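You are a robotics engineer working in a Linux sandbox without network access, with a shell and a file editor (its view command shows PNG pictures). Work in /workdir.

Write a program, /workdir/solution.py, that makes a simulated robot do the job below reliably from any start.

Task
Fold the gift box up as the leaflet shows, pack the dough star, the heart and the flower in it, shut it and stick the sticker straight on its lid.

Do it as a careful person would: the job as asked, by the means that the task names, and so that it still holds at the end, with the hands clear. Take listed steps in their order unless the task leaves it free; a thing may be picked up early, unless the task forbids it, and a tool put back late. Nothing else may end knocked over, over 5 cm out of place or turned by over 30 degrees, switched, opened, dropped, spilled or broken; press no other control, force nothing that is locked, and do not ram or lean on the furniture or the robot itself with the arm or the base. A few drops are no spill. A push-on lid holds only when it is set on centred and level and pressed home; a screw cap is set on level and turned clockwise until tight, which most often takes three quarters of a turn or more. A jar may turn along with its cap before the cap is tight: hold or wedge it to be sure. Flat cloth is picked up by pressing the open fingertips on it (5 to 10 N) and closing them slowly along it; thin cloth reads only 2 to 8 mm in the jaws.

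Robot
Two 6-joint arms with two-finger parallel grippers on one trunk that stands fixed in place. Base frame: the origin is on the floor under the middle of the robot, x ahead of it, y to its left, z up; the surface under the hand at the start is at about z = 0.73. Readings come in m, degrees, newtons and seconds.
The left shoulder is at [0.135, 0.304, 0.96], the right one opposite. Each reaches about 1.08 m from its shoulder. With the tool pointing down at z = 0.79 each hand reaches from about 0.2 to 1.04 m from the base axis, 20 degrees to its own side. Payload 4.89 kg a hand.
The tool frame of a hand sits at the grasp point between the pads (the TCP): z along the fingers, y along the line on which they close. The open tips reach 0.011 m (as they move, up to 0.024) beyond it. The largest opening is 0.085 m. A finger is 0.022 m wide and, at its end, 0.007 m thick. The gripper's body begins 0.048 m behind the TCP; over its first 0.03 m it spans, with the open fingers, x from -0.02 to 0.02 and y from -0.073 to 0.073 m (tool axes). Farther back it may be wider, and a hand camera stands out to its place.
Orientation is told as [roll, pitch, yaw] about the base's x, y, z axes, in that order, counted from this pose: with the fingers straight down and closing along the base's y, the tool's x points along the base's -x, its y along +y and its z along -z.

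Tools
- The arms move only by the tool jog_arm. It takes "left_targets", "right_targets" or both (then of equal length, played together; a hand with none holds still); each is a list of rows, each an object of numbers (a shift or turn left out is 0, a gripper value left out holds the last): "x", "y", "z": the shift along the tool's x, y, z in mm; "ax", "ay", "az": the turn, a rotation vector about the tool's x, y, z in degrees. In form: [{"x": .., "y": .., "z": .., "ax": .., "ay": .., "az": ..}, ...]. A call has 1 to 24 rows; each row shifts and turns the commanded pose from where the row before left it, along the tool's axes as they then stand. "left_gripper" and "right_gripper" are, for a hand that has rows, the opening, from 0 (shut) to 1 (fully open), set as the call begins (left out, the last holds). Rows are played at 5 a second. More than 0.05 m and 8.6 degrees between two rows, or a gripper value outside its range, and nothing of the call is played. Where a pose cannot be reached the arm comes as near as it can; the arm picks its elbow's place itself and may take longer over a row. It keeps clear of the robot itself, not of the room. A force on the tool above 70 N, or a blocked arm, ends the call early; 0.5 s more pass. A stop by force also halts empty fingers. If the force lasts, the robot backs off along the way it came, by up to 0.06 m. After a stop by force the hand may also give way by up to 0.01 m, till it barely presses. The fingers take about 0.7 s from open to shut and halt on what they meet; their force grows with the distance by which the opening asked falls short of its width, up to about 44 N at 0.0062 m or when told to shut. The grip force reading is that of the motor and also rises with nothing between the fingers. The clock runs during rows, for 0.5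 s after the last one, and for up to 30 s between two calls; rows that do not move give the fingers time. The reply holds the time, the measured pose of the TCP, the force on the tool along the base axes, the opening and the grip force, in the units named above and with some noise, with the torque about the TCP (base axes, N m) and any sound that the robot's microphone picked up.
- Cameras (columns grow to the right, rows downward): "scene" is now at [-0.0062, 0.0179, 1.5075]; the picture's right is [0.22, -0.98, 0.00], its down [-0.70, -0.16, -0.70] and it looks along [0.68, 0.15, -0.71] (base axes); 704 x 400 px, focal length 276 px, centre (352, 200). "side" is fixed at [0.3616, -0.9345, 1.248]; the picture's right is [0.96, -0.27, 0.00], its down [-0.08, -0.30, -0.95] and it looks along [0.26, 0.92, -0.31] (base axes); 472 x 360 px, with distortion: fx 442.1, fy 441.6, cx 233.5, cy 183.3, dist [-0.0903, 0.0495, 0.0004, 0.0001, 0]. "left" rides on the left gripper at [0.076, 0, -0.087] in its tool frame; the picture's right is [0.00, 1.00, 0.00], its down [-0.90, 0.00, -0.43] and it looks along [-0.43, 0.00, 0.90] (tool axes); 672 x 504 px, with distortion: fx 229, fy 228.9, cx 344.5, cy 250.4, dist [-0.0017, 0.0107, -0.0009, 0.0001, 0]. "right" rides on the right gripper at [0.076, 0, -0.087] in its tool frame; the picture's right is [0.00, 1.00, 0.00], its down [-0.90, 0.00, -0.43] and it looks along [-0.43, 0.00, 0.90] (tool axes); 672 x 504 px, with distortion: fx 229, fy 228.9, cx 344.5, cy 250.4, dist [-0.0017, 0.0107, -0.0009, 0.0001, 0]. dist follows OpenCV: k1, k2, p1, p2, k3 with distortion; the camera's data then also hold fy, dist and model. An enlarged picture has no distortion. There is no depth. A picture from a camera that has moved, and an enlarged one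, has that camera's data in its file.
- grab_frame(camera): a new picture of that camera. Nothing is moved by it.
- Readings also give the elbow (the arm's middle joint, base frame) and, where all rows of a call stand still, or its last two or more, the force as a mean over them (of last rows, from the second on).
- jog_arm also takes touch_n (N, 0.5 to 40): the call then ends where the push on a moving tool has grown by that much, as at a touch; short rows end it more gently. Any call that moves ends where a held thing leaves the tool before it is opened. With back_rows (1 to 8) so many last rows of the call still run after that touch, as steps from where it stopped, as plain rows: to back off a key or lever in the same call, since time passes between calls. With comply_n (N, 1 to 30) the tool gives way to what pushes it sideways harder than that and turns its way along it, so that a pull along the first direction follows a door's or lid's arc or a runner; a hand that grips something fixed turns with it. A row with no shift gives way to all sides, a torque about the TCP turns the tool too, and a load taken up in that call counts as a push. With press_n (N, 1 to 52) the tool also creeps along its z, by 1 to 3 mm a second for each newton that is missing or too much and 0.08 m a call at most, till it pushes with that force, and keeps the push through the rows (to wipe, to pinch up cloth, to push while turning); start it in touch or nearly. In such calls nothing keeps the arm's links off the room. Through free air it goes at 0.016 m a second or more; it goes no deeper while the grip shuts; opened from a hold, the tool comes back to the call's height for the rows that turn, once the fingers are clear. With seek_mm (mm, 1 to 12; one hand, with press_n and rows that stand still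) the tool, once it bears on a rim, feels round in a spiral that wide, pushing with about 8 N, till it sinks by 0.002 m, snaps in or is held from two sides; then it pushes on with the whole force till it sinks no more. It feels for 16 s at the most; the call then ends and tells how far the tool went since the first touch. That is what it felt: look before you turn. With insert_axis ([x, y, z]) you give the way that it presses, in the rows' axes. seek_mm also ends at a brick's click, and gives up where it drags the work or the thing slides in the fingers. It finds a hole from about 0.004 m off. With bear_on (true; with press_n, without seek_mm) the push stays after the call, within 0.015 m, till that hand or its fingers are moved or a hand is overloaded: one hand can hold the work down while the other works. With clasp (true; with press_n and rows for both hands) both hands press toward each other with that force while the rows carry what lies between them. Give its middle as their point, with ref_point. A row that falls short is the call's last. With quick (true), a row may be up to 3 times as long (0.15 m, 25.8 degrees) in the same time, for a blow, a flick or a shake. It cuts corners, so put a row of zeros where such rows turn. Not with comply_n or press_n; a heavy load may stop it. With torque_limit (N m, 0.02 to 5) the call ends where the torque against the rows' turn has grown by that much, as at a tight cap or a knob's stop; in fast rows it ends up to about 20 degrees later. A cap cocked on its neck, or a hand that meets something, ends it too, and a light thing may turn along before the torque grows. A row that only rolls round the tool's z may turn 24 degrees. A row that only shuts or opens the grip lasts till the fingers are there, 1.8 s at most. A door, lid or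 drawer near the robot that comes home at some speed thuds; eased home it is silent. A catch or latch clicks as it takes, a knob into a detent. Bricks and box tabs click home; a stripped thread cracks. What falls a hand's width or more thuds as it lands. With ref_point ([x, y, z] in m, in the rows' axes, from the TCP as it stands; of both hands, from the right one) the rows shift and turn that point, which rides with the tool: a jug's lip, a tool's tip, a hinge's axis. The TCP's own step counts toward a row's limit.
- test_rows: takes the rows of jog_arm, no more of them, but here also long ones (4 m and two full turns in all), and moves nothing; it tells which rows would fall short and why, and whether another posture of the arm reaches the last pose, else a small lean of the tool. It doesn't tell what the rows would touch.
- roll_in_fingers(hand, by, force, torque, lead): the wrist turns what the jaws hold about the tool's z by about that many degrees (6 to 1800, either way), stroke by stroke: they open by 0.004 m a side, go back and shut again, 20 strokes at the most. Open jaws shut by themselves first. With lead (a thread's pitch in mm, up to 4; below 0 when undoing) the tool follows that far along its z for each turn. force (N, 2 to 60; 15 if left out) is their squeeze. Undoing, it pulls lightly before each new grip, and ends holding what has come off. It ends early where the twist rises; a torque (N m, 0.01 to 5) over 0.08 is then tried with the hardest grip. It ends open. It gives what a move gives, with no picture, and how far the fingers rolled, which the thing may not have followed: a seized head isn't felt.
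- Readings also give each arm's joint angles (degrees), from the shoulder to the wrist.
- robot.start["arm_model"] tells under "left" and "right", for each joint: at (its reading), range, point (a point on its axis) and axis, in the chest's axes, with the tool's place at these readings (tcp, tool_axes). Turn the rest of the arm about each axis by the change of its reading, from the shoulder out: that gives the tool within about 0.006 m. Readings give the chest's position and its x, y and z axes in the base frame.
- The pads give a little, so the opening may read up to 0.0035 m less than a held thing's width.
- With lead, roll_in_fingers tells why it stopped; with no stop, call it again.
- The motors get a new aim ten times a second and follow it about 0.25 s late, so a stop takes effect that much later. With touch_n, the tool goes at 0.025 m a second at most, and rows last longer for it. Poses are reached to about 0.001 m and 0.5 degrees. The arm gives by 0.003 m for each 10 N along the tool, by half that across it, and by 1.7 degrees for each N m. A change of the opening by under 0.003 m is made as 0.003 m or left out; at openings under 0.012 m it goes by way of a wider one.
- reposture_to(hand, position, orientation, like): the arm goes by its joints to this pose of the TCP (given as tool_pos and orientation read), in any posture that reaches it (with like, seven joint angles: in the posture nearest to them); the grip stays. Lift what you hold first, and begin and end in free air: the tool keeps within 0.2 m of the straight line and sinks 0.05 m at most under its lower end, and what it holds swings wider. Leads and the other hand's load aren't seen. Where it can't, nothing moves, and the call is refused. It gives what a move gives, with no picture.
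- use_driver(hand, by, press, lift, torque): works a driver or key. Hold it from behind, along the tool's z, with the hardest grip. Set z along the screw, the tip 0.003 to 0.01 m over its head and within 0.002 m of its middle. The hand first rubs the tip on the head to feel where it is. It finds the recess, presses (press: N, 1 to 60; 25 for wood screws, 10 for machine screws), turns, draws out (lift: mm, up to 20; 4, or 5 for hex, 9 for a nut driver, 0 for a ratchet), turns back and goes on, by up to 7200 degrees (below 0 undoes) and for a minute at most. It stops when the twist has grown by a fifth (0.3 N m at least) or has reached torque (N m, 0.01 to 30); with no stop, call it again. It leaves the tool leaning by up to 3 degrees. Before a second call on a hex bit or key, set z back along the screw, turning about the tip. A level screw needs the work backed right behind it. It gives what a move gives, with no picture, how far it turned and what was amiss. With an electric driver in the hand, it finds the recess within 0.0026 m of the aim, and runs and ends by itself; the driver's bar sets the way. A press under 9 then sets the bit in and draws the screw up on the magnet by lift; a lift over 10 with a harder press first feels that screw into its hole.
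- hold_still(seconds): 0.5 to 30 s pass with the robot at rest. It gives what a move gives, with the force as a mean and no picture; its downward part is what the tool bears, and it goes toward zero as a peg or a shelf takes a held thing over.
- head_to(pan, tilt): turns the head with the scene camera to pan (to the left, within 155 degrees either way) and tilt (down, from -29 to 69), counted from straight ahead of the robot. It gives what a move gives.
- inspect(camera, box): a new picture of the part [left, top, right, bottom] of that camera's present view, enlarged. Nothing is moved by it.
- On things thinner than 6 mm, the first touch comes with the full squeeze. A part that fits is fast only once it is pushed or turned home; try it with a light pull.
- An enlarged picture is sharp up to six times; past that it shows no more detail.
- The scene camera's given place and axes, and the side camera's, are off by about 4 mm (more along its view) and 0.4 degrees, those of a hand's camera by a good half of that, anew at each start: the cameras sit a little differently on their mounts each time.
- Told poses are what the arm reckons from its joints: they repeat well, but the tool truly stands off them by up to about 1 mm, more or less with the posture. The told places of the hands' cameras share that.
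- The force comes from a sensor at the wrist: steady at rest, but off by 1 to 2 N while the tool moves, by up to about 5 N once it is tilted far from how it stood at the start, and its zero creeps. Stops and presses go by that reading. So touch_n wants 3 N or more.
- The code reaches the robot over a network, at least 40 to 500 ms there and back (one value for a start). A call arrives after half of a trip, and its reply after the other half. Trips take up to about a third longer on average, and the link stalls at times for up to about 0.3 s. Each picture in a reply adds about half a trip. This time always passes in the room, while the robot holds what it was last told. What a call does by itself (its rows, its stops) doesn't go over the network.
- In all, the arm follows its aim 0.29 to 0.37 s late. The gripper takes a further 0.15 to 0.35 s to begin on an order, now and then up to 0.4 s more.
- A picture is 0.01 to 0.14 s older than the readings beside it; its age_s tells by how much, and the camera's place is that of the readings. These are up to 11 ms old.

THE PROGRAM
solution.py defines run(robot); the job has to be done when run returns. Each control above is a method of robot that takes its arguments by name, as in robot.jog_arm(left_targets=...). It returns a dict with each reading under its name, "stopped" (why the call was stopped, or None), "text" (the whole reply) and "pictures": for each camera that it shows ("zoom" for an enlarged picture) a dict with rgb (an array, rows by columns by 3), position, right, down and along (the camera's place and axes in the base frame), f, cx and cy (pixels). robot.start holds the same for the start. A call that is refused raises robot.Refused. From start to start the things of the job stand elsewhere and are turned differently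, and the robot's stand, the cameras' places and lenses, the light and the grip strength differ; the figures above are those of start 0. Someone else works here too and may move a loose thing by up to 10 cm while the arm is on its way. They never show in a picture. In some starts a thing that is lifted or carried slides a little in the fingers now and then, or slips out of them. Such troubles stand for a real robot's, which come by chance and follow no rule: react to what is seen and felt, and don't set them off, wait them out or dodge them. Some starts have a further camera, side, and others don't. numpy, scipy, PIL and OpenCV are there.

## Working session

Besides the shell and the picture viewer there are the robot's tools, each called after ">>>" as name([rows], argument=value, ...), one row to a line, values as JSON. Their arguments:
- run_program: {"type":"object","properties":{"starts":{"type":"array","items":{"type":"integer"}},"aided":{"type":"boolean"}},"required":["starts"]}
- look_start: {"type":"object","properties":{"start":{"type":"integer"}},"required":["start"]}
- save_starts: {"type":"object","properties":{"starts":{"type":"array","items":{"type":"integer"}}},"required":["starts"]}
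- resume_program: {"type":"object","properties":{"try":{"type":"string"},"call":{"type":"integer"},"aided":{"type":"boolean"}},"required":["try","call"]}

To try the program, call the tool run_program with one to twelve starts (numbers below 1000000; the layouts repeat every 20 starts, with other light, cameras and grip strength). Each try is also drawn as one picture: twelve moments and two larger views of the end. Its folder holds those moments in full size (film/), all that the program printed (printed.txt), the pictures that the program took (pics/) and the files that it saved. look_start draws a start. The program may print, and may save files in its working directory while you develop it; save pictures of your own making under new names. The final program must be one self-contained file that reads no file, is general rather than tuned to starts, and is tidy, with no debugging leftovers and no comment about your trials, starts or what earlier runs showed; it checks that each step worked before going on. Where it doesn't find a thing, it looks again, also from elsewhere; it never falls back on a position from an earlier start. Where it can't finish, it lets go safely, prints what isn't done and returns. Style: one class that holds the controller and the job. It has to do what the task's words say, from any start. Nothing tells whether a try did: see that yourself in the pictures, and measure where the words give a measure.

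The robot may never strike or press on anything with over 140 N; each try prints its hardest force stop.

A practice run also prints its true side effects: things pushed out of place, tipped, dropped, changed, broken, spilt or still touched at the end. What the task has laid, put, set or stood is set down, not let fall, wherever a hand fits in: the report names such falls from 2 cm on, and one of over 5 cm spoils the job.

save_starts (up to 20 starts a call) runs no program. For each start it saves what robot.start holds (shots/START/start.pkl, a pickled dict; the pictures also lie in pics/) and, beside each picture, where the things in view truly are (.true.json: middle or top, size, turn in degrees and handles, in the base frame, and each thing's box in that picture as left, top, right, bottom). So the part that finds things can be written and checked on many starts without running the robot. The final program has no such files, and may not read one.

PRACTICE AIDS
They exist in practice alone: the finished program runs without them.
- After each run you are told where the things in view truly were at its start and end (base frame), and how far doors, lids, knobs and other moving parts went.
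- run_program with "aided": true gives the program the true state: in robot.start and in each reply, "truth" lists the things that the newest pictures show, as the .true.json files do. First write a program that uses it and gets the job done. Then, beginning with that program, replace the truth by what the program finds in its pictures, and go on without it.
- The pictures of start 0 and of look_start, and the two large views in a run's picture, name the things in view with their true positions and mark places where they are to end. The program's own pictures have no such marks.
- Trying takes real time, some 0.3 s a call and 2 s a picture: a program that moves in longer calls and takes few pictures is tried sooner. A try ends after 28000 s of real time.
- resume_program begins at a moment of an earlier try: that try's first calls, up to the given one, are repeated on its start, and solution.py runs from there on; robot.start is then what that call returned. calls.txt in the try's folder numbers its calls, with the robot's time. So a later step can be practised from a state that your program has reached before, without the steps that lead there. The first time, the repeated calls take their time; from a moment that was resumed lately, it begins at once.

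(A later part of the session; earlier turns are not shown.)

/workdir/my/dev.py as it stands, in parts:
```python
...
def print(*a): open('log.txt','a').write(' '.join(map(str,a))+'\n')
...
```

```bash
cd /workdir; cp solution.py my/final_v2.py; for s in 71 72 50 45 73; do echo == $s; python3 - <<E
L=[l.split() for l in open('runs/085_start$s/calls.txt')]
o='';n=0
for l in L:
    if l[3]=='jog_arm': n+=1
    else:
        if n: o+=f' {n}j'
        n=0
        o+={'inspect':'i','grab_frame':'g','test_rows':'t','hold_still':'h'}.get(l[3],l[3])
        if l[3]=='inspect': o+=f'@{float(l[1]):.0f}'
print(o)
E
done; sed -n 1,22p runs/085_start71/calls.txt | tr '\n' ';'; echo; ls runs/085_start50/pics | grep png | tr '\n' ' '
```

```text
== 71
 1jgi@5 5jgi@20 5jgi@34 5jgi@50 5jgi@65 5jgi@79 5jgi@94 5jgi@109 5jgi@122 5jgi@137 5jgi@152 5jgi@167 5jgi@182 5jgi@196 5jgi@212 5jgi@226 5jgi@241
== 72
 1jgi@5 5jgi@22 5jgi@38 5jgi@55 5jgi@71 5jgi@88 5jgi@104 5jgi@120 5jgi@137 5jgi@153 5jgi@170 5jgi@186 5jgi@203 5jgi@219 5jgi@236 5jgi@252 5jgi@268
== 50
 1jgi@5 5jgi@19gi@20 4jgi@28 4jg
== 45
 1jgi@5 5jgi@18 5jgi@32g 1jgi@36 2jgi@43 1ji@47 6ji@62 5jh 3ji@87 7ji@106 11jh 5ji@157 9ji@187 2ji@192 9ji@221 2ji@229 2ji@237 15ji@262 2ji@268 4ji@282 15ji@309 9ji@334 7ji@360i@361 7ji@387i@387 1jgi@392 1ji@393t 1jg 1jg 4jhhh 1ji@411hhh 6ji@425 1jg 4jg 2jgi@442 1ji@444t 1jg 1jg 4jhhh 1ji@461hhh 5ji@474 1jg 2jgi@483 1ji@484t 1jg 1jg 5jhhh 3jhhh 4jhhh 3jhhh 1ji@530hhh 5ji@543 1jg 1ji@549 14jh 1ji@595 1jg 2jgi@608 1jt 1jg 5ji@625 1jg 9ji@651 18ji@682
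== 73
 1jgi@5 5jgi@28 5jgi@44 5jgi@58 5jgi@73 5jgi@88 5jgi@103 5jgi@118 5jgi@132 5jgi@147 5jgi@161 5jgi@176 5jgi@191 5jgi@206 5jgi@221g 1jgi@227 2jgi@235 1ji@239 6ji@257 5jh 3ji@284 7ji@305 11jh 5ji@362 9ji@394 2ji@400 9ji@433 2ji@442 2ji@450 16ji@481 2ji@487 4ji@503 16ji@536 9ji@564 7ji@592i@593 7ji@622i@623 1jgi@629 1ji@631t 1jg 1jg 4jhhh 1ji@652hhh 5ji@668 1jg 4jg 2jgi@688 1ji@690t 1jg 1jg 4jhhh 1ji@711hhh 5ji@726 1jg 2jgi@737 1ji@739t 1jg 1jg 4jhhh 1ji@760hhh 5ji@775 1jg 1ji@782 14jh 1ji@832 1jg 2jgi@846 1jt 1jg 5ji@865 1jg 9ji@895 18ji@932
1 4.6 s jog_arm;2 4.7 s grab_frame;3 5.1 s inspect;4 9.5 s jog_arm;5 11.7 s jog_arm;6 13.5 s jog_arm;7 15.1 s jog_arm;8 19.3 s jog_arm;9 19.5 s grab_frame;10 19.8 s inspect;11 24.3 s jog_arm;12 26.2 s jog_arm;13 28.0 s jog_arm;14 29.5 s jog_arm;15 33.7 s jog_arm;16 33.9 s grab_frame;17 34.3 s inspect;18 38.7 s jog_arm;19 40.6 s jog_arm;20 42.5 s jog_arm;21 45.7 s jog_arm;22 49.9 s jog_arm;
000_left.png 000_right.png 000_scene.png 000_side.png 002_scene.png 003_zoom.png 011_scene.png 012_zoom.png 013_scene.png 014_zoom.png 020_scene.png 021_zoom.png 027_scene.png 
```

```bash
cd /workdir; cat my/p6.py
```

```text
    # ------------------------------------------------------------------ packing

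    def likeness(self, view, name):
        """How much each pixel has the colour of a dough shape (0 to 1)."""
        def shares(red, blue):
            channels = np.exp(np.stack([red, 0 * red, blue], axis=-1))
            return channels / channels.sum(axis=-1, keepdims=True)

        own = shares(*vector(*SHAPES[name].tint))
        unlike = np.linalg.norm(shares(*self.tints(view)[:2]) - own, axis=-1) / np.linalg.norm(own - 1 / 3)
        return np.clip((0.7 - unlike) / 0.3, 0, 1).astype('f4')

    def match_shape(self, view, name, near, reach):
        likeness, faces = self.likeness(view, name), layers(SHAPES[name].outline, DOUGH_HEIGHT)
        half = SHAPES[name].period // 2
        _, rough = self.match(view, likeness, near, faces, range(-half, half, 12), reach, 2)
        return self.match(view, likeness, rough, faces, range(-10, 11, 2), 4, 0.7)

    def find_shape(self, name):
        shape = SHAPES[name]
        return self.search(name, lambda view: self.likeness(view, name), layers(shape.outline, DOUGH_HEIGHT),
                           range(0, shape.period, 12), lambda view, near: self.match_shape(view, name, near, 12), 0.82)

    def look_inside(self):
        """Note which shapes lie on the floor of the box, and where."""
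        self.arrive('left', self.at(-30, -50, 200, tool()), self.at(0, -25, 215, tool(0, 15)), opening=FULL_OPENING)
        view = self.grab('left')
        self.packed = {}
        for name in SHAPES:
            quality, pose = self.match_shape(view, name, raised(self.frame, CARD), 60)
            if quality > 0.6 and (np.abs(into(self.frame, pose[0])[:2]) < (66, 43)).all():
                self.packed[name] = relative(self.frame, pose)

    def free_spot(self, name, turn):
        """The spot for a shape's grip that keeps it and the fingers clear of the walls and the other shapes."""
        shape = SHAPES[name]
        free = np.zeros((201, 201), 'u1')
        free[100 - 47:100 + 52, 100 - 72:100 + 73] = 1
        for other, pose in self.packed.items():
            cv2.fillPoly(free, [np.int32(outof(pose, flat(SHAPES[other].outline))[:, :2] + 100.5)], 0)
        room = cv2.distanceTransform(free, cv2.DIST_L2, 5) - cv2.distanceTransform(1 - free, cv2.DIST_L2, 5)
        outline = (flat(shape.outline) @ turned('z', turn))[:, :2] - (0, shape.grip_y)
        fingers = [(side * (shape.opening / 2 + x), y) for side in (-1, 1) for x in (0, 11) for y in (-14, 0, 11)]
        points = np.vstack([outline, (outline + np.roll(outline, 1, axis=0)) / 2, fingers])
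        spots = np.mgrid[-20:21, -26:23].reshape(2, -1).T
        columns, rows = np.int32(spots[:, None] + points + 100.5).T
        clearances = room[rows, columns].min(axis=0)
        best = (np.minimum(clearances, 5) - np.linalg.norm(spots - shape.spot, axis=1) / 20).argmax()
        return spots[best], clearances[best]

    @staticmethod
    def grasp(place, lean):
        """The pose in which the fingers, leaning toward -y of a place, close round its middle just above its plane."""
        return compose(place, (vector(0, 0, 4 + 11 * cos_sin(lean)[1]), tool(0, -lean)))

    @staticmethod
    def grip_place(name, pose, turn):
        return compose(compose(pose, (np.zeros(3), turned('z', turn))), (vector(0, SHAPES[name].grip_y, 0), np.eye(3)))

    def carry_path(self, hand, grasp, lean):
        """Low over the table, from a grasp to a place beside the box."""
        x, y, _ = into(self.frame, grasp[0])
        lifted = raised(grasp, CARRY_HEIGHT)
        outside = lifted[0] + self.frame[1][:, 0] * SIDE[hand] * max(0, 230 - abs(x)) * (y > 30), lifted[1]
        return [lifted, outside, self.grasp(self.at(SIDE[hand] * 230, 0, CARRY_HEIGHT, np.eye(3)), lean)]

    def choose_grip(self, hand, name, pose):
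        """The turn of the hand about a shape, and its lean, that keep it clear of the box and of other things."""
        view = self.frames['scene']
        other = (~self.card_and_table(view)[1] & (cv2.dilate(self.likeness(view, name), square(3)) < 0.3)).astype('f4')
        fingers = np.array([[(side * x, y, 8) for side in (-1, 1) for x in (35, 41, 47) for y in (-12, 0, 12)]])
        options = []
        for turn in range(0, 360, min(SHAPES[name].period, 180)):
            spot, clearance = self.free_spot(name, turn)
            lean = np.interp(spot[1], (-20, 20), (10, 24))
            place = self.grip_place(name, pose, turn)
            path = self.carry_path(hand, self.grasp(place, lean), lean)
            hull = into(self.frame, [outof(between(*leg, share), HAND_HULL)
                                     for leg in zip(path, path[1:]) for share in (0, 0.3, 0.6)])
            room = np.linalg.norm(np.maximum(np.abs(hull - (0, 0, 100)) - (90, 60, 100), 0), axis=-1).min()
            cost = (abs(heading(self.frame[1].T @ place[1])) / 180 + max(0, 40 - room) / 10 - min(clearance, 3) / 3
                    + 6 * self.sample(view, other, outof(place, fingers)).mean())
            options.append((cost, turn, lean, spot, path))
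        for _, turn, lean, spot, path in sorted(options, key=lambda option: option[0]):
            if self.reachable(hand, raised(path[0], 70), raised(path[0], -CARRY_HEIGHT), *path):
                return turn, lean, spot
        raise RuntimeError(f'the {name} is out of reach')

    def squeeze(self, hand):
        return np.mean([self.call('hold_still', seconds=0.5)[hand + '_gripper_force'] for _ in range(3)])

    def pick_up(self, hand, name, pose, turn, lean):
        """Come down round a shape, watching it on the way, and take it gently. Returns the grasp."""
        shape = SHAPES[name]
        for height in (110, 40):
            self.arrive(hand, raised(self.grasp(self.grip_place(name, pose, turn), lean), height), opening=shape.opening + 20)
            quality, seen = self.match_shape(self.grab(hand), name, pose, 16)
            if quality < 0.65 or abs(heading(pose[1].T @ seen[1])) > 25:
                raise RuntimeError(f'the {name} is no longer where it was')
            pose = seen
        grasp = self.grasp(self.grip_place(name, pose, turn), lean)
        self.go(hand, raised(grasp, 28), grasp, step=15, wait=1)
        for tighter, enough in ((0, 1.3), (0.8, 1.3), (1.6, 1.0), (2.4, 0.6)):
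            for gap in (6.6, 3.3, 0):       # in short steps, since fingers that come fast dent the dough
                self.grip(hand, shape.opening - tighter + gap)
            if self.squeeze(hand) > enough:
                return grasp
        raise RuntimeError(f'the fingers do not feel the {name}')

    def set_down(self, hand, name, spot, lean):
        """Carry the held shape over the side wall and set it on the floor of the box."""
        def over(x, y, height):
            return self.grasp(self.at(x, y, CARD + height, np.eye(3)), lean)

        x, y = spot
        self.go(hand, over(SIDE[hand] * 165, -20, 66), over(x, -24, 66), over(x, -22, 50), over(x, y - 3, 23), over(x, y, 20))
        self.go(hand, over(x, y, 0), step=8, wait=1)
        self.grip(hand, SHAPES[name].opening + 9)
        self.go(hand, over(x, y, 20), backed(over(x, y, 20), 100), step=25)
        self.go(hand, self.beside(hand))

    def make_room(self, name):
        """Slide the first shape toward the left wall, where the fingers could not have set it down."""
        def finger(x, z):
            return self.at(x, y, z, tool(0, -22))

        start, y, _ = np.minimum(self.packed[name][0], 23)
        if -35 < start < 0 < y:
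            self.go('left', self.at(0, -55, 150, tool(0, -10)), backed(finger(start + 40, 32), 90), finger(start + 40, 32),
                    finger(start + 40, 12), opening=0)
            self.go('left', finger(-15, 12), step=8, wait=1)
            self.go('left', finger(-5, 13), finger(-5, 30), backed(finger(-5, 30), 100))
            self.look_inside()

    def pack(self, name, attempt):
        pose = self.find_shape(name)
        self.look_at_box()
        x, y, _ = into(self.frame, pose[0])
        if abs(x) < 90 and abs(y) < 60:
            raise RuntimeError(f'the {name} does not lie flat in the box')
        hand = 'left' if x < 0 else 'right'
        turn, lean, spot = self.choose_grip(hand, name, pose)
        self.arrive(hand, *self.carry_path(hand, self.pick_up(hand, name, pose, turn, lean), lean))
        self.look_at_box()
        if self.squeeze(hand) < 0.35:
            raise RuntimeError(f'the {name} has slipped out of the fingers')
        self.set_down(hand, name, spot, lean)

    def is_packed(self, name):
        self.look_at_box()
        self.look_inside()
        if list(self.packed) == [name]:
            self.make_room(name)
        self.go('left', self.at(-150, -50, 230, tool()), self.beside('left'))
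        return name in self.packed
```

```bash
cd /workdir; python3 - <<E
import cv2,numpy as np
ims=[cv2.imread(f'runs/085_start50/pics/{n}.png') for n in ('002_scene','003_zoom','011_scene','012_zoom','020_scene','021_zoom')]
ims=[cv2.resize(i,(640,int(640*i.shape[0]/i.shape[1]))) for i in ims]
rows=[]
for a,b in zip(ims[::2],ims[1::2]):
    h=max(a.shape[0],b.shape[0]); rows.append(np.hstack([cv2.copyMakeBorder(i,0,h-i.shape[0],0,0,0) for i in (a,b)]))
cv2.imwrite('my/a.png',np.vstack(rows))
E
cat runs/085_start50/pics/012_zoom.json | head -40 | tr -d '\n '; echo; cat runs/085_start50/pics/011_scene.json | tr -d '\n '
```

```text
{"position":[-0.0064,-0.0009,1.5038],"right":[-0.0124,-0.9999,0.0],"down":[-0.744,0.0092,-0.6681],"along":[0.6681,-0.0083,-0.7441],"f":1148.4,"cx":429.6,"cy":228.6,"age_s":0.04}
{"position":[-0.0064,-0.001,1.5038],"right":[-0.0124,-0.9999,0.0],"down":[-0.744,0.0093,-0.6681],"along":[0.6681,-0.0083,-0.7441],"f":281.4,"cx":352.0,"cy":200.0,"age_s":0.045}
```

View /workdir/my/a.png

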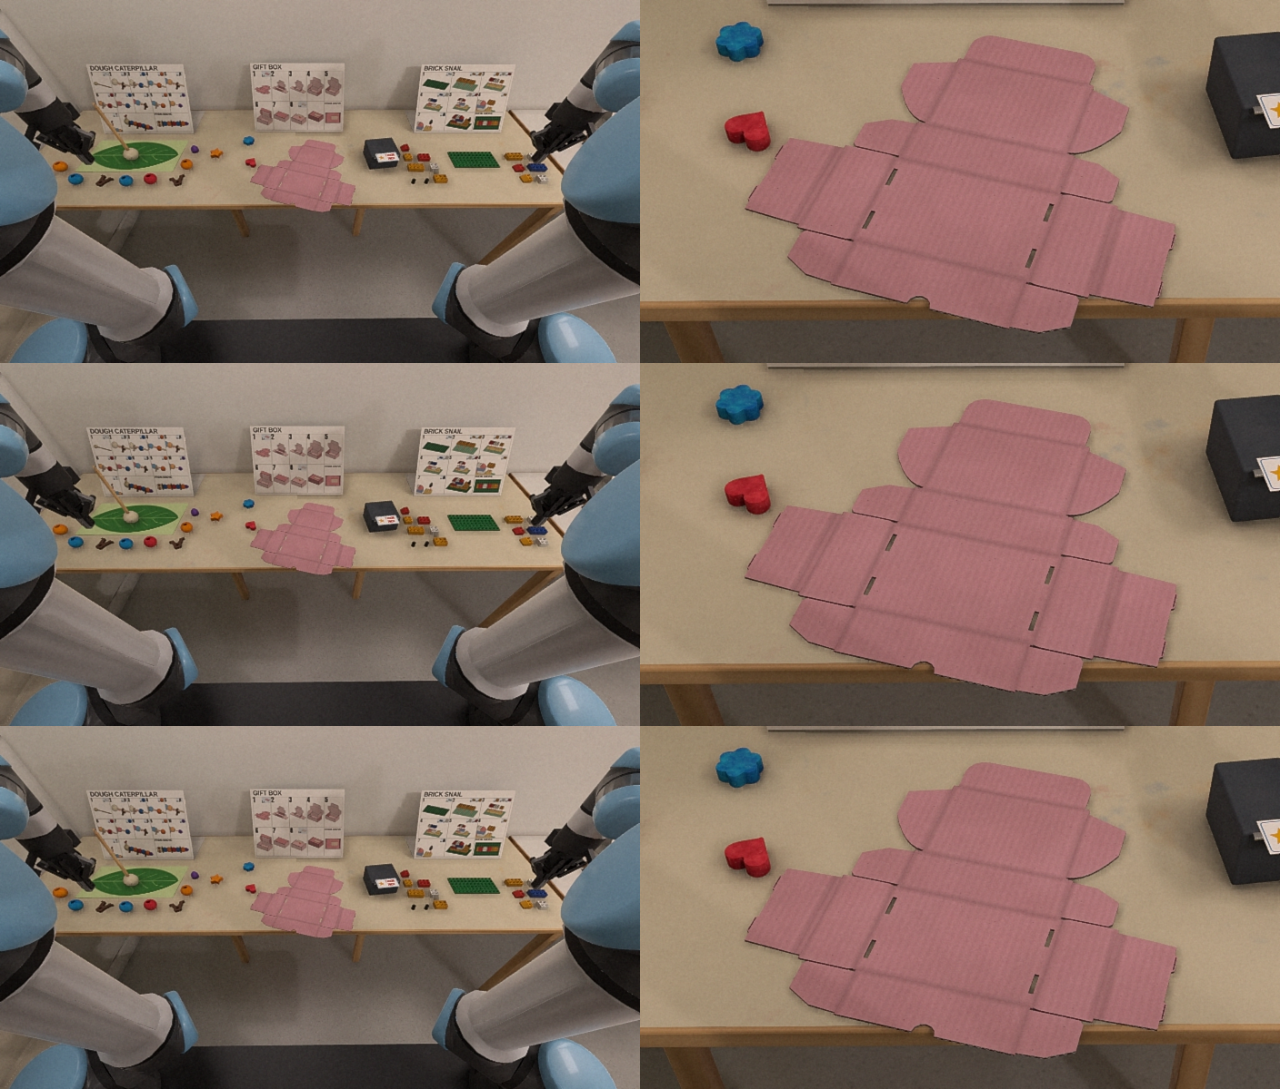

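```bash
cd /workdir; ls my; wc -l my/p*.py; cat my/mk
```

```text
a.png
b
b.png
d
dev.py
e1.py
e2.py
e3.py
ed.py
final_v1.py
final_v2.py
geo.py
kin.py
l
lib.py
m_left.png
m_right.png
m_scene.png
map.py
mk
mont.py
ortho.py
p1.py
p2.py
p3.py
p3b.py
p4.py
p5.py
p6.py
p7.py
p8.py
s
show.py
sol.py
sol_before_tidy.py
st.py
t1.py
t2.py
v1.py
v10.py
v11.py
v12.py
v13.py
v14.py
v15.py
v16.py
v17.py
v18.py
v19.py
v2.py
v3.py
v4.py
v5.py
v6.py
v7.py
v8.py
v9.py
x.py
x_drag.py
x_inject.py
zz.py
  175 my/p1.py
  129 my/p2.py
  233 my/p3.py
  111 my/p3b.py
  134 my/p4.py
  259 my/p5.py
  156 my/p6.py
  155 my/p7.py
   59 my/p8.py
 1411 total
#!/usr/bin/env python3
# mk [last=N] [from=RUN:STEP] [v=1,2]  -> dev solution.py ; mk final -> real one
import sys,os,glob,pickle,zlib,base64
os.chdir('/workdir'); a=dict(x.split('=') if '=' in x else (x,1) for x in sys.argv[1:])
src=''.join(open(f'my/{n}.py').read() for n in ('p1','p2','p3','p3b','p4','p5','p6','p7','p8') if os.path.exists(f'my/{n}.py'))
open('my/sol.py','w').write(src)
if 'final' not in a:
    st=''
    if 'from' in a:
        r,k=a['from'].split(':'); r,_,s=r.partition('_'); d=glob.glob(f'runs/{int(r):03d}_*{"start"+s if s else ""}')[0]; b=open(f'{d}/state{k}.pkl','rb').read()
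        st=base64.b64encode(zlib.compress(b)).decode(); print('resume',os.path.basename(d),'call',pickle.loads(b)['calls'])
    src+=open('my/dev.py').read()+(open('my/x.py').read() if 'x' in a else '')+f"\nSTATE='{st}'\nLAST={a.get('last',99)}\nVERBOSE=[{a.get('v','')}]\n"
compile(src,'s','exec'); open('solution.py','w').write(src)
import re,ast,builtins
S=open('my/sol.py').read(); G={}; exec(S,G)
bad={n for n in re.findall(r'self\.(\w+)',S) if not hasattr(G['GiftBoxJob'],n) and not re.search(rf'self\.{n}\b[^=\n(]* = ',S)}
t=ast.parse(S); bound={n.id for n in ast.walk(t) if isinstance(n,ast.Name) and isinstance(n.ctx,ast.Store)}|{n.arg for n in ast.walk(t) if isinstance(n,ast.arg)}|{n.name for n in ast.walk(t) if isinstance(n,(ast.FunctionDef,ast.ExceptHandler))}
bad|={n.id for n in ast.walk(t) if isinstance(n,ast.Name)}-bound-set(G)-set(dir(builtins))
un=[n for n in list(G)+list(vars(G['GiftBoxJob'])) if not n.startswith('__') and len(re.findall(rf'\b{n}\b',S))<2]
if bad or un: print('UNDEFINED',bad,'UNUSED',un)
```

```bash
cd /workdir; cat my/p4.py; cat my/p6.py
```

```text
    # ------------------------------------------------------------------ bringing the blank to the table's edge

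    @staticmethod
    def placed(points, places):
        """Points of the blank at places (x and y of its middle, and its turn) in the edge's frame."""
        x, y = (np.asarray(points)[:, :2] - BLANK_MIDDLE[:2]).T
        cos, sin = cos_sin(places[..., 2:])
        return np.stack([places[..., :1] + cos * x - sin * y, places[..., 1:2] + sin * x + cos * y], axis=-1)

    def blank_place(self):
        return vector(*into(self.edge, outof(self.frame, BLANK_MIDDLE))[:2], wrapped(self.box['yaw'] - heading(self.edge[1])))

    def work_place(self):
        """The place along the edge that leaves the blank and the hands the most room."""
        now = self.blank_place()[0]
        places = np.array([(x, EDGE_GAP + BLANK_MIDDLE[1], 0) for x in now + np.arange(-300, 301, 5) if abs(x) < 200])
        costs = (self.crowding(BLANK + FINGER_ROOM, self.low_things, places)
                 + 8 * self.crowding(HAND_ROOM, self.tall_things, places)
                 + np.abs(places[:, 0] - now) / 300 + np.maximum(np.abs(places[:, 0]) - 100, 0) / 150)
        return places[costs.argmin()]

    def route(self, goal):
        """Places on the way to the goal, bent round the other things and keeping the blank well on the table.

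        Also tells whether the way is tight.
        """
        start = self.blank_place()
        share = np.linspace(0, 1, 21)[:, None]
        bulge = np.minimum(1, 4 * np.minimum(share, 1 - share))
        turns = (0, 360 * np.sign(start[2])) if abs(start[2]) > 110 else (0,)
        shifts = np.arange(-100, 101, 20)
        routes = np.array([start + share * (goal + (0, 0, turn) - start) + bulge * (x, y, 0)
                           for turn in turns for x in shifts for y in shifts])
        near = self.low_things[np.linalg.norm(self.low_things - goal[:2], axis=1) < 420]
        crowding = (self.crowding(BLANK, np.vstack([near, (0, 600)]), routes)
                    + 8 * self.crowding(BLANK, self.tall_things, routes, 55))
        costs = crowding + np.maximum(85 - routes[..., 1], 0) / 10 + np.maximum(routes[..., 1] - 180, 0) / 40
        lengths = np.linalg.norm(np.diff(routes, axis=1) * (1, 1, 2), axis=2).sum(axis=1)
        best = (costs.sum(axis=1) + lengths / 40).argmin()
        return routes[best], crowding[best].max() > 0.5

    def press_tracks(self, stroke):
        """The best two spots of the blank to drag it by, as the tracks that they follow; None if no pair will do.

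        The fingertips creep over the card and must not get to its cuts; nor may they flatten a crease that is bent.
        """
        def distances(points):
            return np.linalg.norm(tracks[:, :, None] - points, axis=-1).min(axis=(1, 2))

        tracks = self.placed(PRESS_SPOTS, stroke).swapaxes(0, 1)
        room = distances(self.tall_things)
        to_cuts = np.minimum(*(distances(self.placed(CUTS, stroke - creep * (stroke - stroke[0]))) for creep in (0.2, 0.45)))
        costs = (6 * np.maximum(105 - room, 0) + 12 * np.maximum(24 - to_cuts, 0)
                 + 400 * self.rocks() * (PRESS_SPOTS[:, 1] > HALF_DEPTH))
        usable = (tracks[..., 1].min(axis=1) > 25) & (room > 82)
        within = {hand: [k for k in np.flatnonzero(usable) if np.linalg.norm(
            outof(self.edge, flat(tracks[k]))[:, :2] - ARM_BASE[hand], axis=1).max() < ARM_REACH] for hand in HANDS}
        best, pair = -np.inf, None
        for left, right in product(within['left'], within['right']):
            span = tracks[right] - tracks[left]
            width, slant = np.linalg.norm(span[0]), np.degrees(np.abs(np.arctan2(span[:, 1], span[:, 0]))).max()
            off_middle = np.linalg.norm((PRESS_SPOTS[left] + PRESS_SPOTS[right]) / 2 - BLANK_MIDDLE)
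            score = min(width, 300) - off_middle - slant - costs[left] - costs[right]
            if width > 180 and slant < 55 and score > best:
                best, pair = score, {'left': tracks[left], 'right': tracks[right]}
        return pair

    def drag(self, attempt):
        """Slide the blank along the first part of its route under the fingertips of both hands."""
        route, tight = self.route(self.work_place())
        route = route[0] + 1.25 * (route - route[0])       # the card lags behind the fingertips
        for most in (60, 32, 20)[int(tight):]:
            tracks = self.press_tracks(route[np.abs(route[:, 2] - route[0, 2]) <= most])
            if tracks:
                break
        else:
            raise RuntimeError('the blank lies where the hands cannot drag it')
        span = tracks['right'] - tracks['left']
        slants = np.degrees(np.arctan2(span[:, 1], span[:, 0]))
        paths = {hand: [compose(self.edge, (vector(*point, 0), turned('z', slant) @ tool(SIDE[hand] * 10, -3)))
                        for point, slant in zip(tracks[hand], slants)] for hand in HANDS}
        self.move({hand: [raised(path[0], 130), raised(path[0], 25)] for hand, path in paths.items()})
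        self.go('left', raised(paths['left'][0], -15), touch_n=4)
        self.aim = {hand: self.pose(hand) for hand in HANDS}
        felt = outof(self.pose('left'), FINGERTIP)[:, 2].min() - CARD
        rise = felt - self.edge[0][2]
        self.move({hand: [raised(path[0], rise)] for hand, path in paths.items()}, step=7, wait=1)
        far = sum(np.linalg.norm(track[-1] - track[0]) for track in tracks.values())
        every = 1 if far > 200 else 2 if far > 80 else 5
        self.move({hand: [raised(pose, rise) for pose in path[::-every][::-1]] for hand, path in paths.items()},
                  step=15, wait=1, touch_n=15)
        if abs(rise) > 1.5:
            self.box['z'] = felt

    def is_placed(self):
        self.survey()
        return (np.abs(self.blank_place() - self.work_place()) < (8, 5, 2.5)).all()

    def place_blank(self):
        if not self.is_placed():
            self.until(self.is_placed, self.drag, 16)

    def keep_at_edge(self):
        """Bring the blank back to the table's edge if it has been moved."""
        place, rotation = relative(self.edge, self.frame)
        if abs(place[1] - EDGE_GAP) > 10 or abs(heading(rotation)) > 6:
            self.place_blank()

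    def calibrate(self):
        """Correct the head camera's pose by two opposite views of the blank from the left hand's camera."""
        self.grab('right')      # while it has a wide view of the table, to learn its colours
        for _ in range(3):
            before = self.frame
            seen = []
            for turn in (-90, 90):
                self.go('left', self.at(*BLANK_MIDDLE[:2], 270, tool()) if turn > 0 else self.aim['left'],
                        self.at(*BLANK_MIDDLE[:2], 270, turned('z', turn) @ tool()), wait=2)
                self.grab('left')
                seen.append(self.fit_box(self.zoom_on_box('left'), self.box, {'x': 20, 'y': 20, 'z': 5, 'yaw': 3}))
            self.go('left', self.beside('left'))
            view = self.look_at_box()
            if min(quality for _, quality in seen) > 0.4 and np.linalg.norm(self.frame[0] - before[0]) < 2:
                break
        else:
            raise RuntimeError('the hand camera does not show the blank where the head camera does')
        apparent, _ = self.fit_box(view, self.box, {'x': 10, 'y': 10, 'z': 6, 'yaw': 2, 'pitch': 0.3, 'roll': 0.3})
        self.box['yaw'] += np.mean([wrapped(box['yaw'] - self.box['yaw']) for box, _ in seen]) * 0.75
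        middle = np.mean([outof(self.frame_of(box), BLANK_MIDDLE) for box, _ in seen], axis=0)
        self.box['x'], self.box['y'], _ = middle - self.frame[1] @ BLANK_MIDDLE
        place, rotation = self.frame_of(apparent)
        correction = compose(self.frame, (-place @ rotation, rotation.T))
        self.scene_correction = compose(correction, self.scene_correction)
        self.find_edge(self.view('scene', self.frames['scene']))

    # ------------------------------------------------------------------ packing

    def likeness(self, view, name):
        """How much each pixel has the colour of a dough shape (0 to 1)."""
        def shares(red, blue):
            channels = np.exp(np.stack([red, 0 * red, blue], axis=-1))
            return channels / channels.sum(axis=-1, keepdims=True)

        own = shares(*vector(*SHAPES[name].tint))
        unlike = np.linalg.norm(shares(*self.tints(view)[:2]) - own, axis=-1) / np.linalg.norm(own - 1 / 3)
        return np.clip((0.7 - unlike) / 0.3, 0, 1).astype('f4')

    def match_shape(self, view, name, near, reach):
        likeness, faces = self.likeness(view, name), layers(SHAPES[name].outline, DOUGH_HEIGHT)
        half = SHAPES[name].period // 2
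        _, rough = self.match(view, likeness, near, faces, range(-half, half, 12), reach, 2)
        return self.match(view, likeness, rough, faces, range(-10, 11, 2), 4, 0.7)

    def find_shape(self, name):
        shape = SHAPES[name]
        return self.search(name, lambda view: self.likeness(view, name), layers(shape.outline, DOUGH_HEIGHT),
                           range(0, shape.period, 12), lambda view, near: self.match_shape(view, name, near, 12), 0.82)

    def look_inside(self):
        """Note which shapes lie on the floor of the box, and where."""
        self.arrive('left', self.at(-30, -50, 200, tool()), self.at(0, -25, 215, tool(0, 15)), opening=FULL_OPENING)
        view = self.grab('left')
        self.packed = {}
        for name in SHAPES:
            quality, pose = self.match_shape(view, name, raised(self.frame, CARD), 60)
            if quality > 0.6 and (np.abs(into(self.frame, pose[0])[:2]) < (66, 43)).all():
                self.packed[name] = relative(self.frame, pose)

    def free_spot(self, name, turn):
        """The spot for a shape's grip that keeps it and the fingers clear of the walls and the other shapes."""
        shape = SHAPES[name]
        free = np.zeros((201, 201), 'u1')
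        free[100 - 47:100 + 52, 100 - 72:100 + 73] = 1
        for other, pose in self.packed.items():
            cv2.fillPoly(free, [np.int32(outof(pose, flat(SHAPES[other].outline))[:, :2] + 100.5)], 0)
        room = cv2.distanceTransform(free, cv2.DIST_L2, 5) - cv2.distanceTransform(1 - free, cv2.DIST_L2, 5)
        outline = (flat(shape.outline) @ turned('z', turn))[:, :2] - (0, shape.grip_y)
        fingers = [(side * (shape.opening / 2 + x), y) for side in (-1, 1) for x in (0, 11) for y in (-14, 0, 11)]
        points = np.vstack([outline, (outline + np.roll(outline, 1, axis=0)) / 2, fingers])
        spots = np.mgrid[-20:21, -26:23].reshape(2, -1).T
        columns, rows = np.int32(spots[:, None] + points + 100.5).T
        clearances = room[rows, columns].min(axis=0)
        best = (np.minimum(clearances, 5) - np.linalg.norm(spots - shape.spot, axis=1) / 20).argmax()
        return spots[best], clearances[best]

    @staticmethod
    def grasp(place, lean):
        """The pose in which the fingers, leaning toward -y of a place, close round its middle just above its plane."""
        return compose(place, (vector(0, 0, 4 + 11 * cos_sin(lean)[1]), tool(0, -lean)))

    @staticmethod
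    def grip_place(name, pose, turn):
        return compose(compose(pose, (np.zeros(3), turned('z', turn))), (vector(0, SHAPES[name].grip_y, 0), np.eye(3)))

    def carry_path(self, hand, grasp, lean):
        """Low over the table, from a grasp to a place beside the box."""
        x, y, _ = into(self.frame, grasp[0])
        lifted = raised(grasp, CARRY_HEIGHT)
        outside = lifted[0] + self.frame[1][:, 0] * SIDE[hand] * max(0, 230 - abs(x)) * (y > 30), lifted[1]
        return [lifted, outside, self.grasp(self.at(SIDE[hand] * 230, 0, CARRY_HEIGHT, np.eye(3)), lean)]

    def choose_grip(self, hand, name, pose):
        """The turn of the hand about a shape, and its lean, that keep it clear of the box and of other things."""
        view = self.frames['scene']
        other = (~self.card_and_table(view)[1] & (cv2.dilate(self.likeness(view, name), square(3)) < 0.3)).astype('f4')
        fingers = np.array([[(side * x, y, 8) for side in (-1, 1) for x in (35, 41, 47) for y in (-12, 0, 12)]])
        options = []
        for turn in range(0, 360, min(SHAPES[name].period, 180)):
            spot, clearance = self.free_spot(name, turn)
            lean = np.interp(spot[1], (-20, 20), (10, 24))
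            place = self.grip_place(name, pose, turn)
            path = self.carry_path(hand, self.grasp(place, lean), lean)
            hull = into(self.frame, [outof(between(*leg, share), HAND_HULL)
                                     for leg in zip(path, path[1:]) for share in (0, 0.3, 0.6)])
            room = np.linalg.norm(np.maximum(np.abs(hull - (0, 0, 100)) - (90, 60, 100), 0), axis=-1).min()
            cost = (abs(heading(self.frame[1].T @ place[1])) / 180 + max(0, 40 - room) / 10 - min(clearance, 3) / 3
                    + 6 * self.sample(view, other, outof(place, fingers)).mean())
            options.append((cost, turn, lean, spot, path))
        for _, turn, lean, spot, path in sorted(options, key=lambda option: option[0]):
            if self.reachable(hand, raised(path[0], 70), raised(path[0], -CARRY_HEIGHT), *path):
                return turn, lean, spot
        raise RuntimeError(f'the {name} is out of reach')

    def squeeze(self, hand):
        return np.mean([self.call('hold_still', seconds=0.5)[hand + '_gripper_force'] for _ in range(3)])

    def pick_up(self, hand, name, pose, turn, lean):
        """Come down round a shape, watching it on the way, and take it gently. Returns the grasp."""
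        shape = SHAPES[name]
        for height in (110, 40):
            self.arrive(hand, raised(self.grasp(self.grip_place(name, pose, turn), lean), height), opening=shape.opening + 20)
            quality, seen = self.match_shape(self.grab(hand), name, pose, 16)
            if quality < 0.65 or abs(heading(pose[1].T @ seen[1])) > 25:
                raise RuntimeError(f'the {name} is no longer where it was')
            pose = seen
        grasp = self.grasp(self.grip_place(name, pose, turn), lean)
        self.go(hand, raised(grasp, 28), grasp, step=15, wait=1)
        for tighter, enough in ((0, 1.3), (0.8, 1.3), (1.6, 1.0), (2.4, 0.6)):
            for gap in (6.6, 3.3, 0):       # in short steps, since fingers that come fast dent the dough
                self.grip(hand, shape.opening - tighter + gap)
            if self.squeeze(hand) > enough:
                return grasp
        raise RuntimeError(f'the fingers do not feel the {name}')

    def set_down(self, hand, name, spot, lean):
        """Carry the held shape over the side wall and set it on the floor of the box."""
        def over(x, y, height):
            return self.grasp(self.at(x, y, CARD + height, np.eye(3)), lean)

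        x, y = spot
        self.go(hand, over(SIDE[hand] * 165, -20, 66), over(x, -24, 66), over(x, -22, 50), over(x, y - 3, 23), over(x, y, 20))
        self.go(hand, over(x, y, 0), step=8, wait=1)
        self.grip(hand, SHAPES[name].opening + 9)
        self.go(hand, over(x, y, 20), backed(over(x, y, 20), 100), step=25)
        self.go(hand, self.beside(hand))

    def make_room(self, name):
        """Slide the first shape toward the left wall, where the fingers could not have set it down."""
        def finger(x, z):
            return self.at(x, y, z, tool(0, -22))

        start, y, _ = np.minimum(self.packed[name][0], 23)
        if -35 < start < 0 < y:
            self.go('left', self.at(0, -55, 150, tool(0, -10)), backed(finger(start + 40, 32), 90), finger(start + 40, 32),
                    finger(start + 40, 12), opening=0)
            self.go('left', finger(-15, 12), step=8, wait=1)
            self.go('left', finger(-5, 13), finger(-5, 30), backed(finger(-5, 30), 100))
            self.look_inside()

    def pack(self, name, attempt):
        pose = self.find_shape(name)
        self.look_at_box()
        x, y, _ = into(self.frame, pose[0])
        if abs(x) < 90 and abs(y) < 60:
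            raise RuntimeError(f'the {name} does not lie flat in the box')
        hand = 'left' if x < 0 else 'right'
        turn, lean, spot = self.choose_grip(hand, name, pose)
        self.arrive(hand, *self.carry_path(hand, self.pick_up(hand, name, pose, turn, lean), lean))
        self.look_at_box()
        if self.squeeze(hand) < 0.35:
            raise RuntimeError(f'the {name} has slipped out of the fingers')
        self.set_down(hand, name, spot, lean)

    def is_packed(self, name):
        self.look_at_box()
        self.look_inside()
        if list(self.packed) == [name]:
            self.make_room(name)
        self.go('left', self.at(-150, -50, 230, tool()), self.beside('left'))
        return name in self.packed
```

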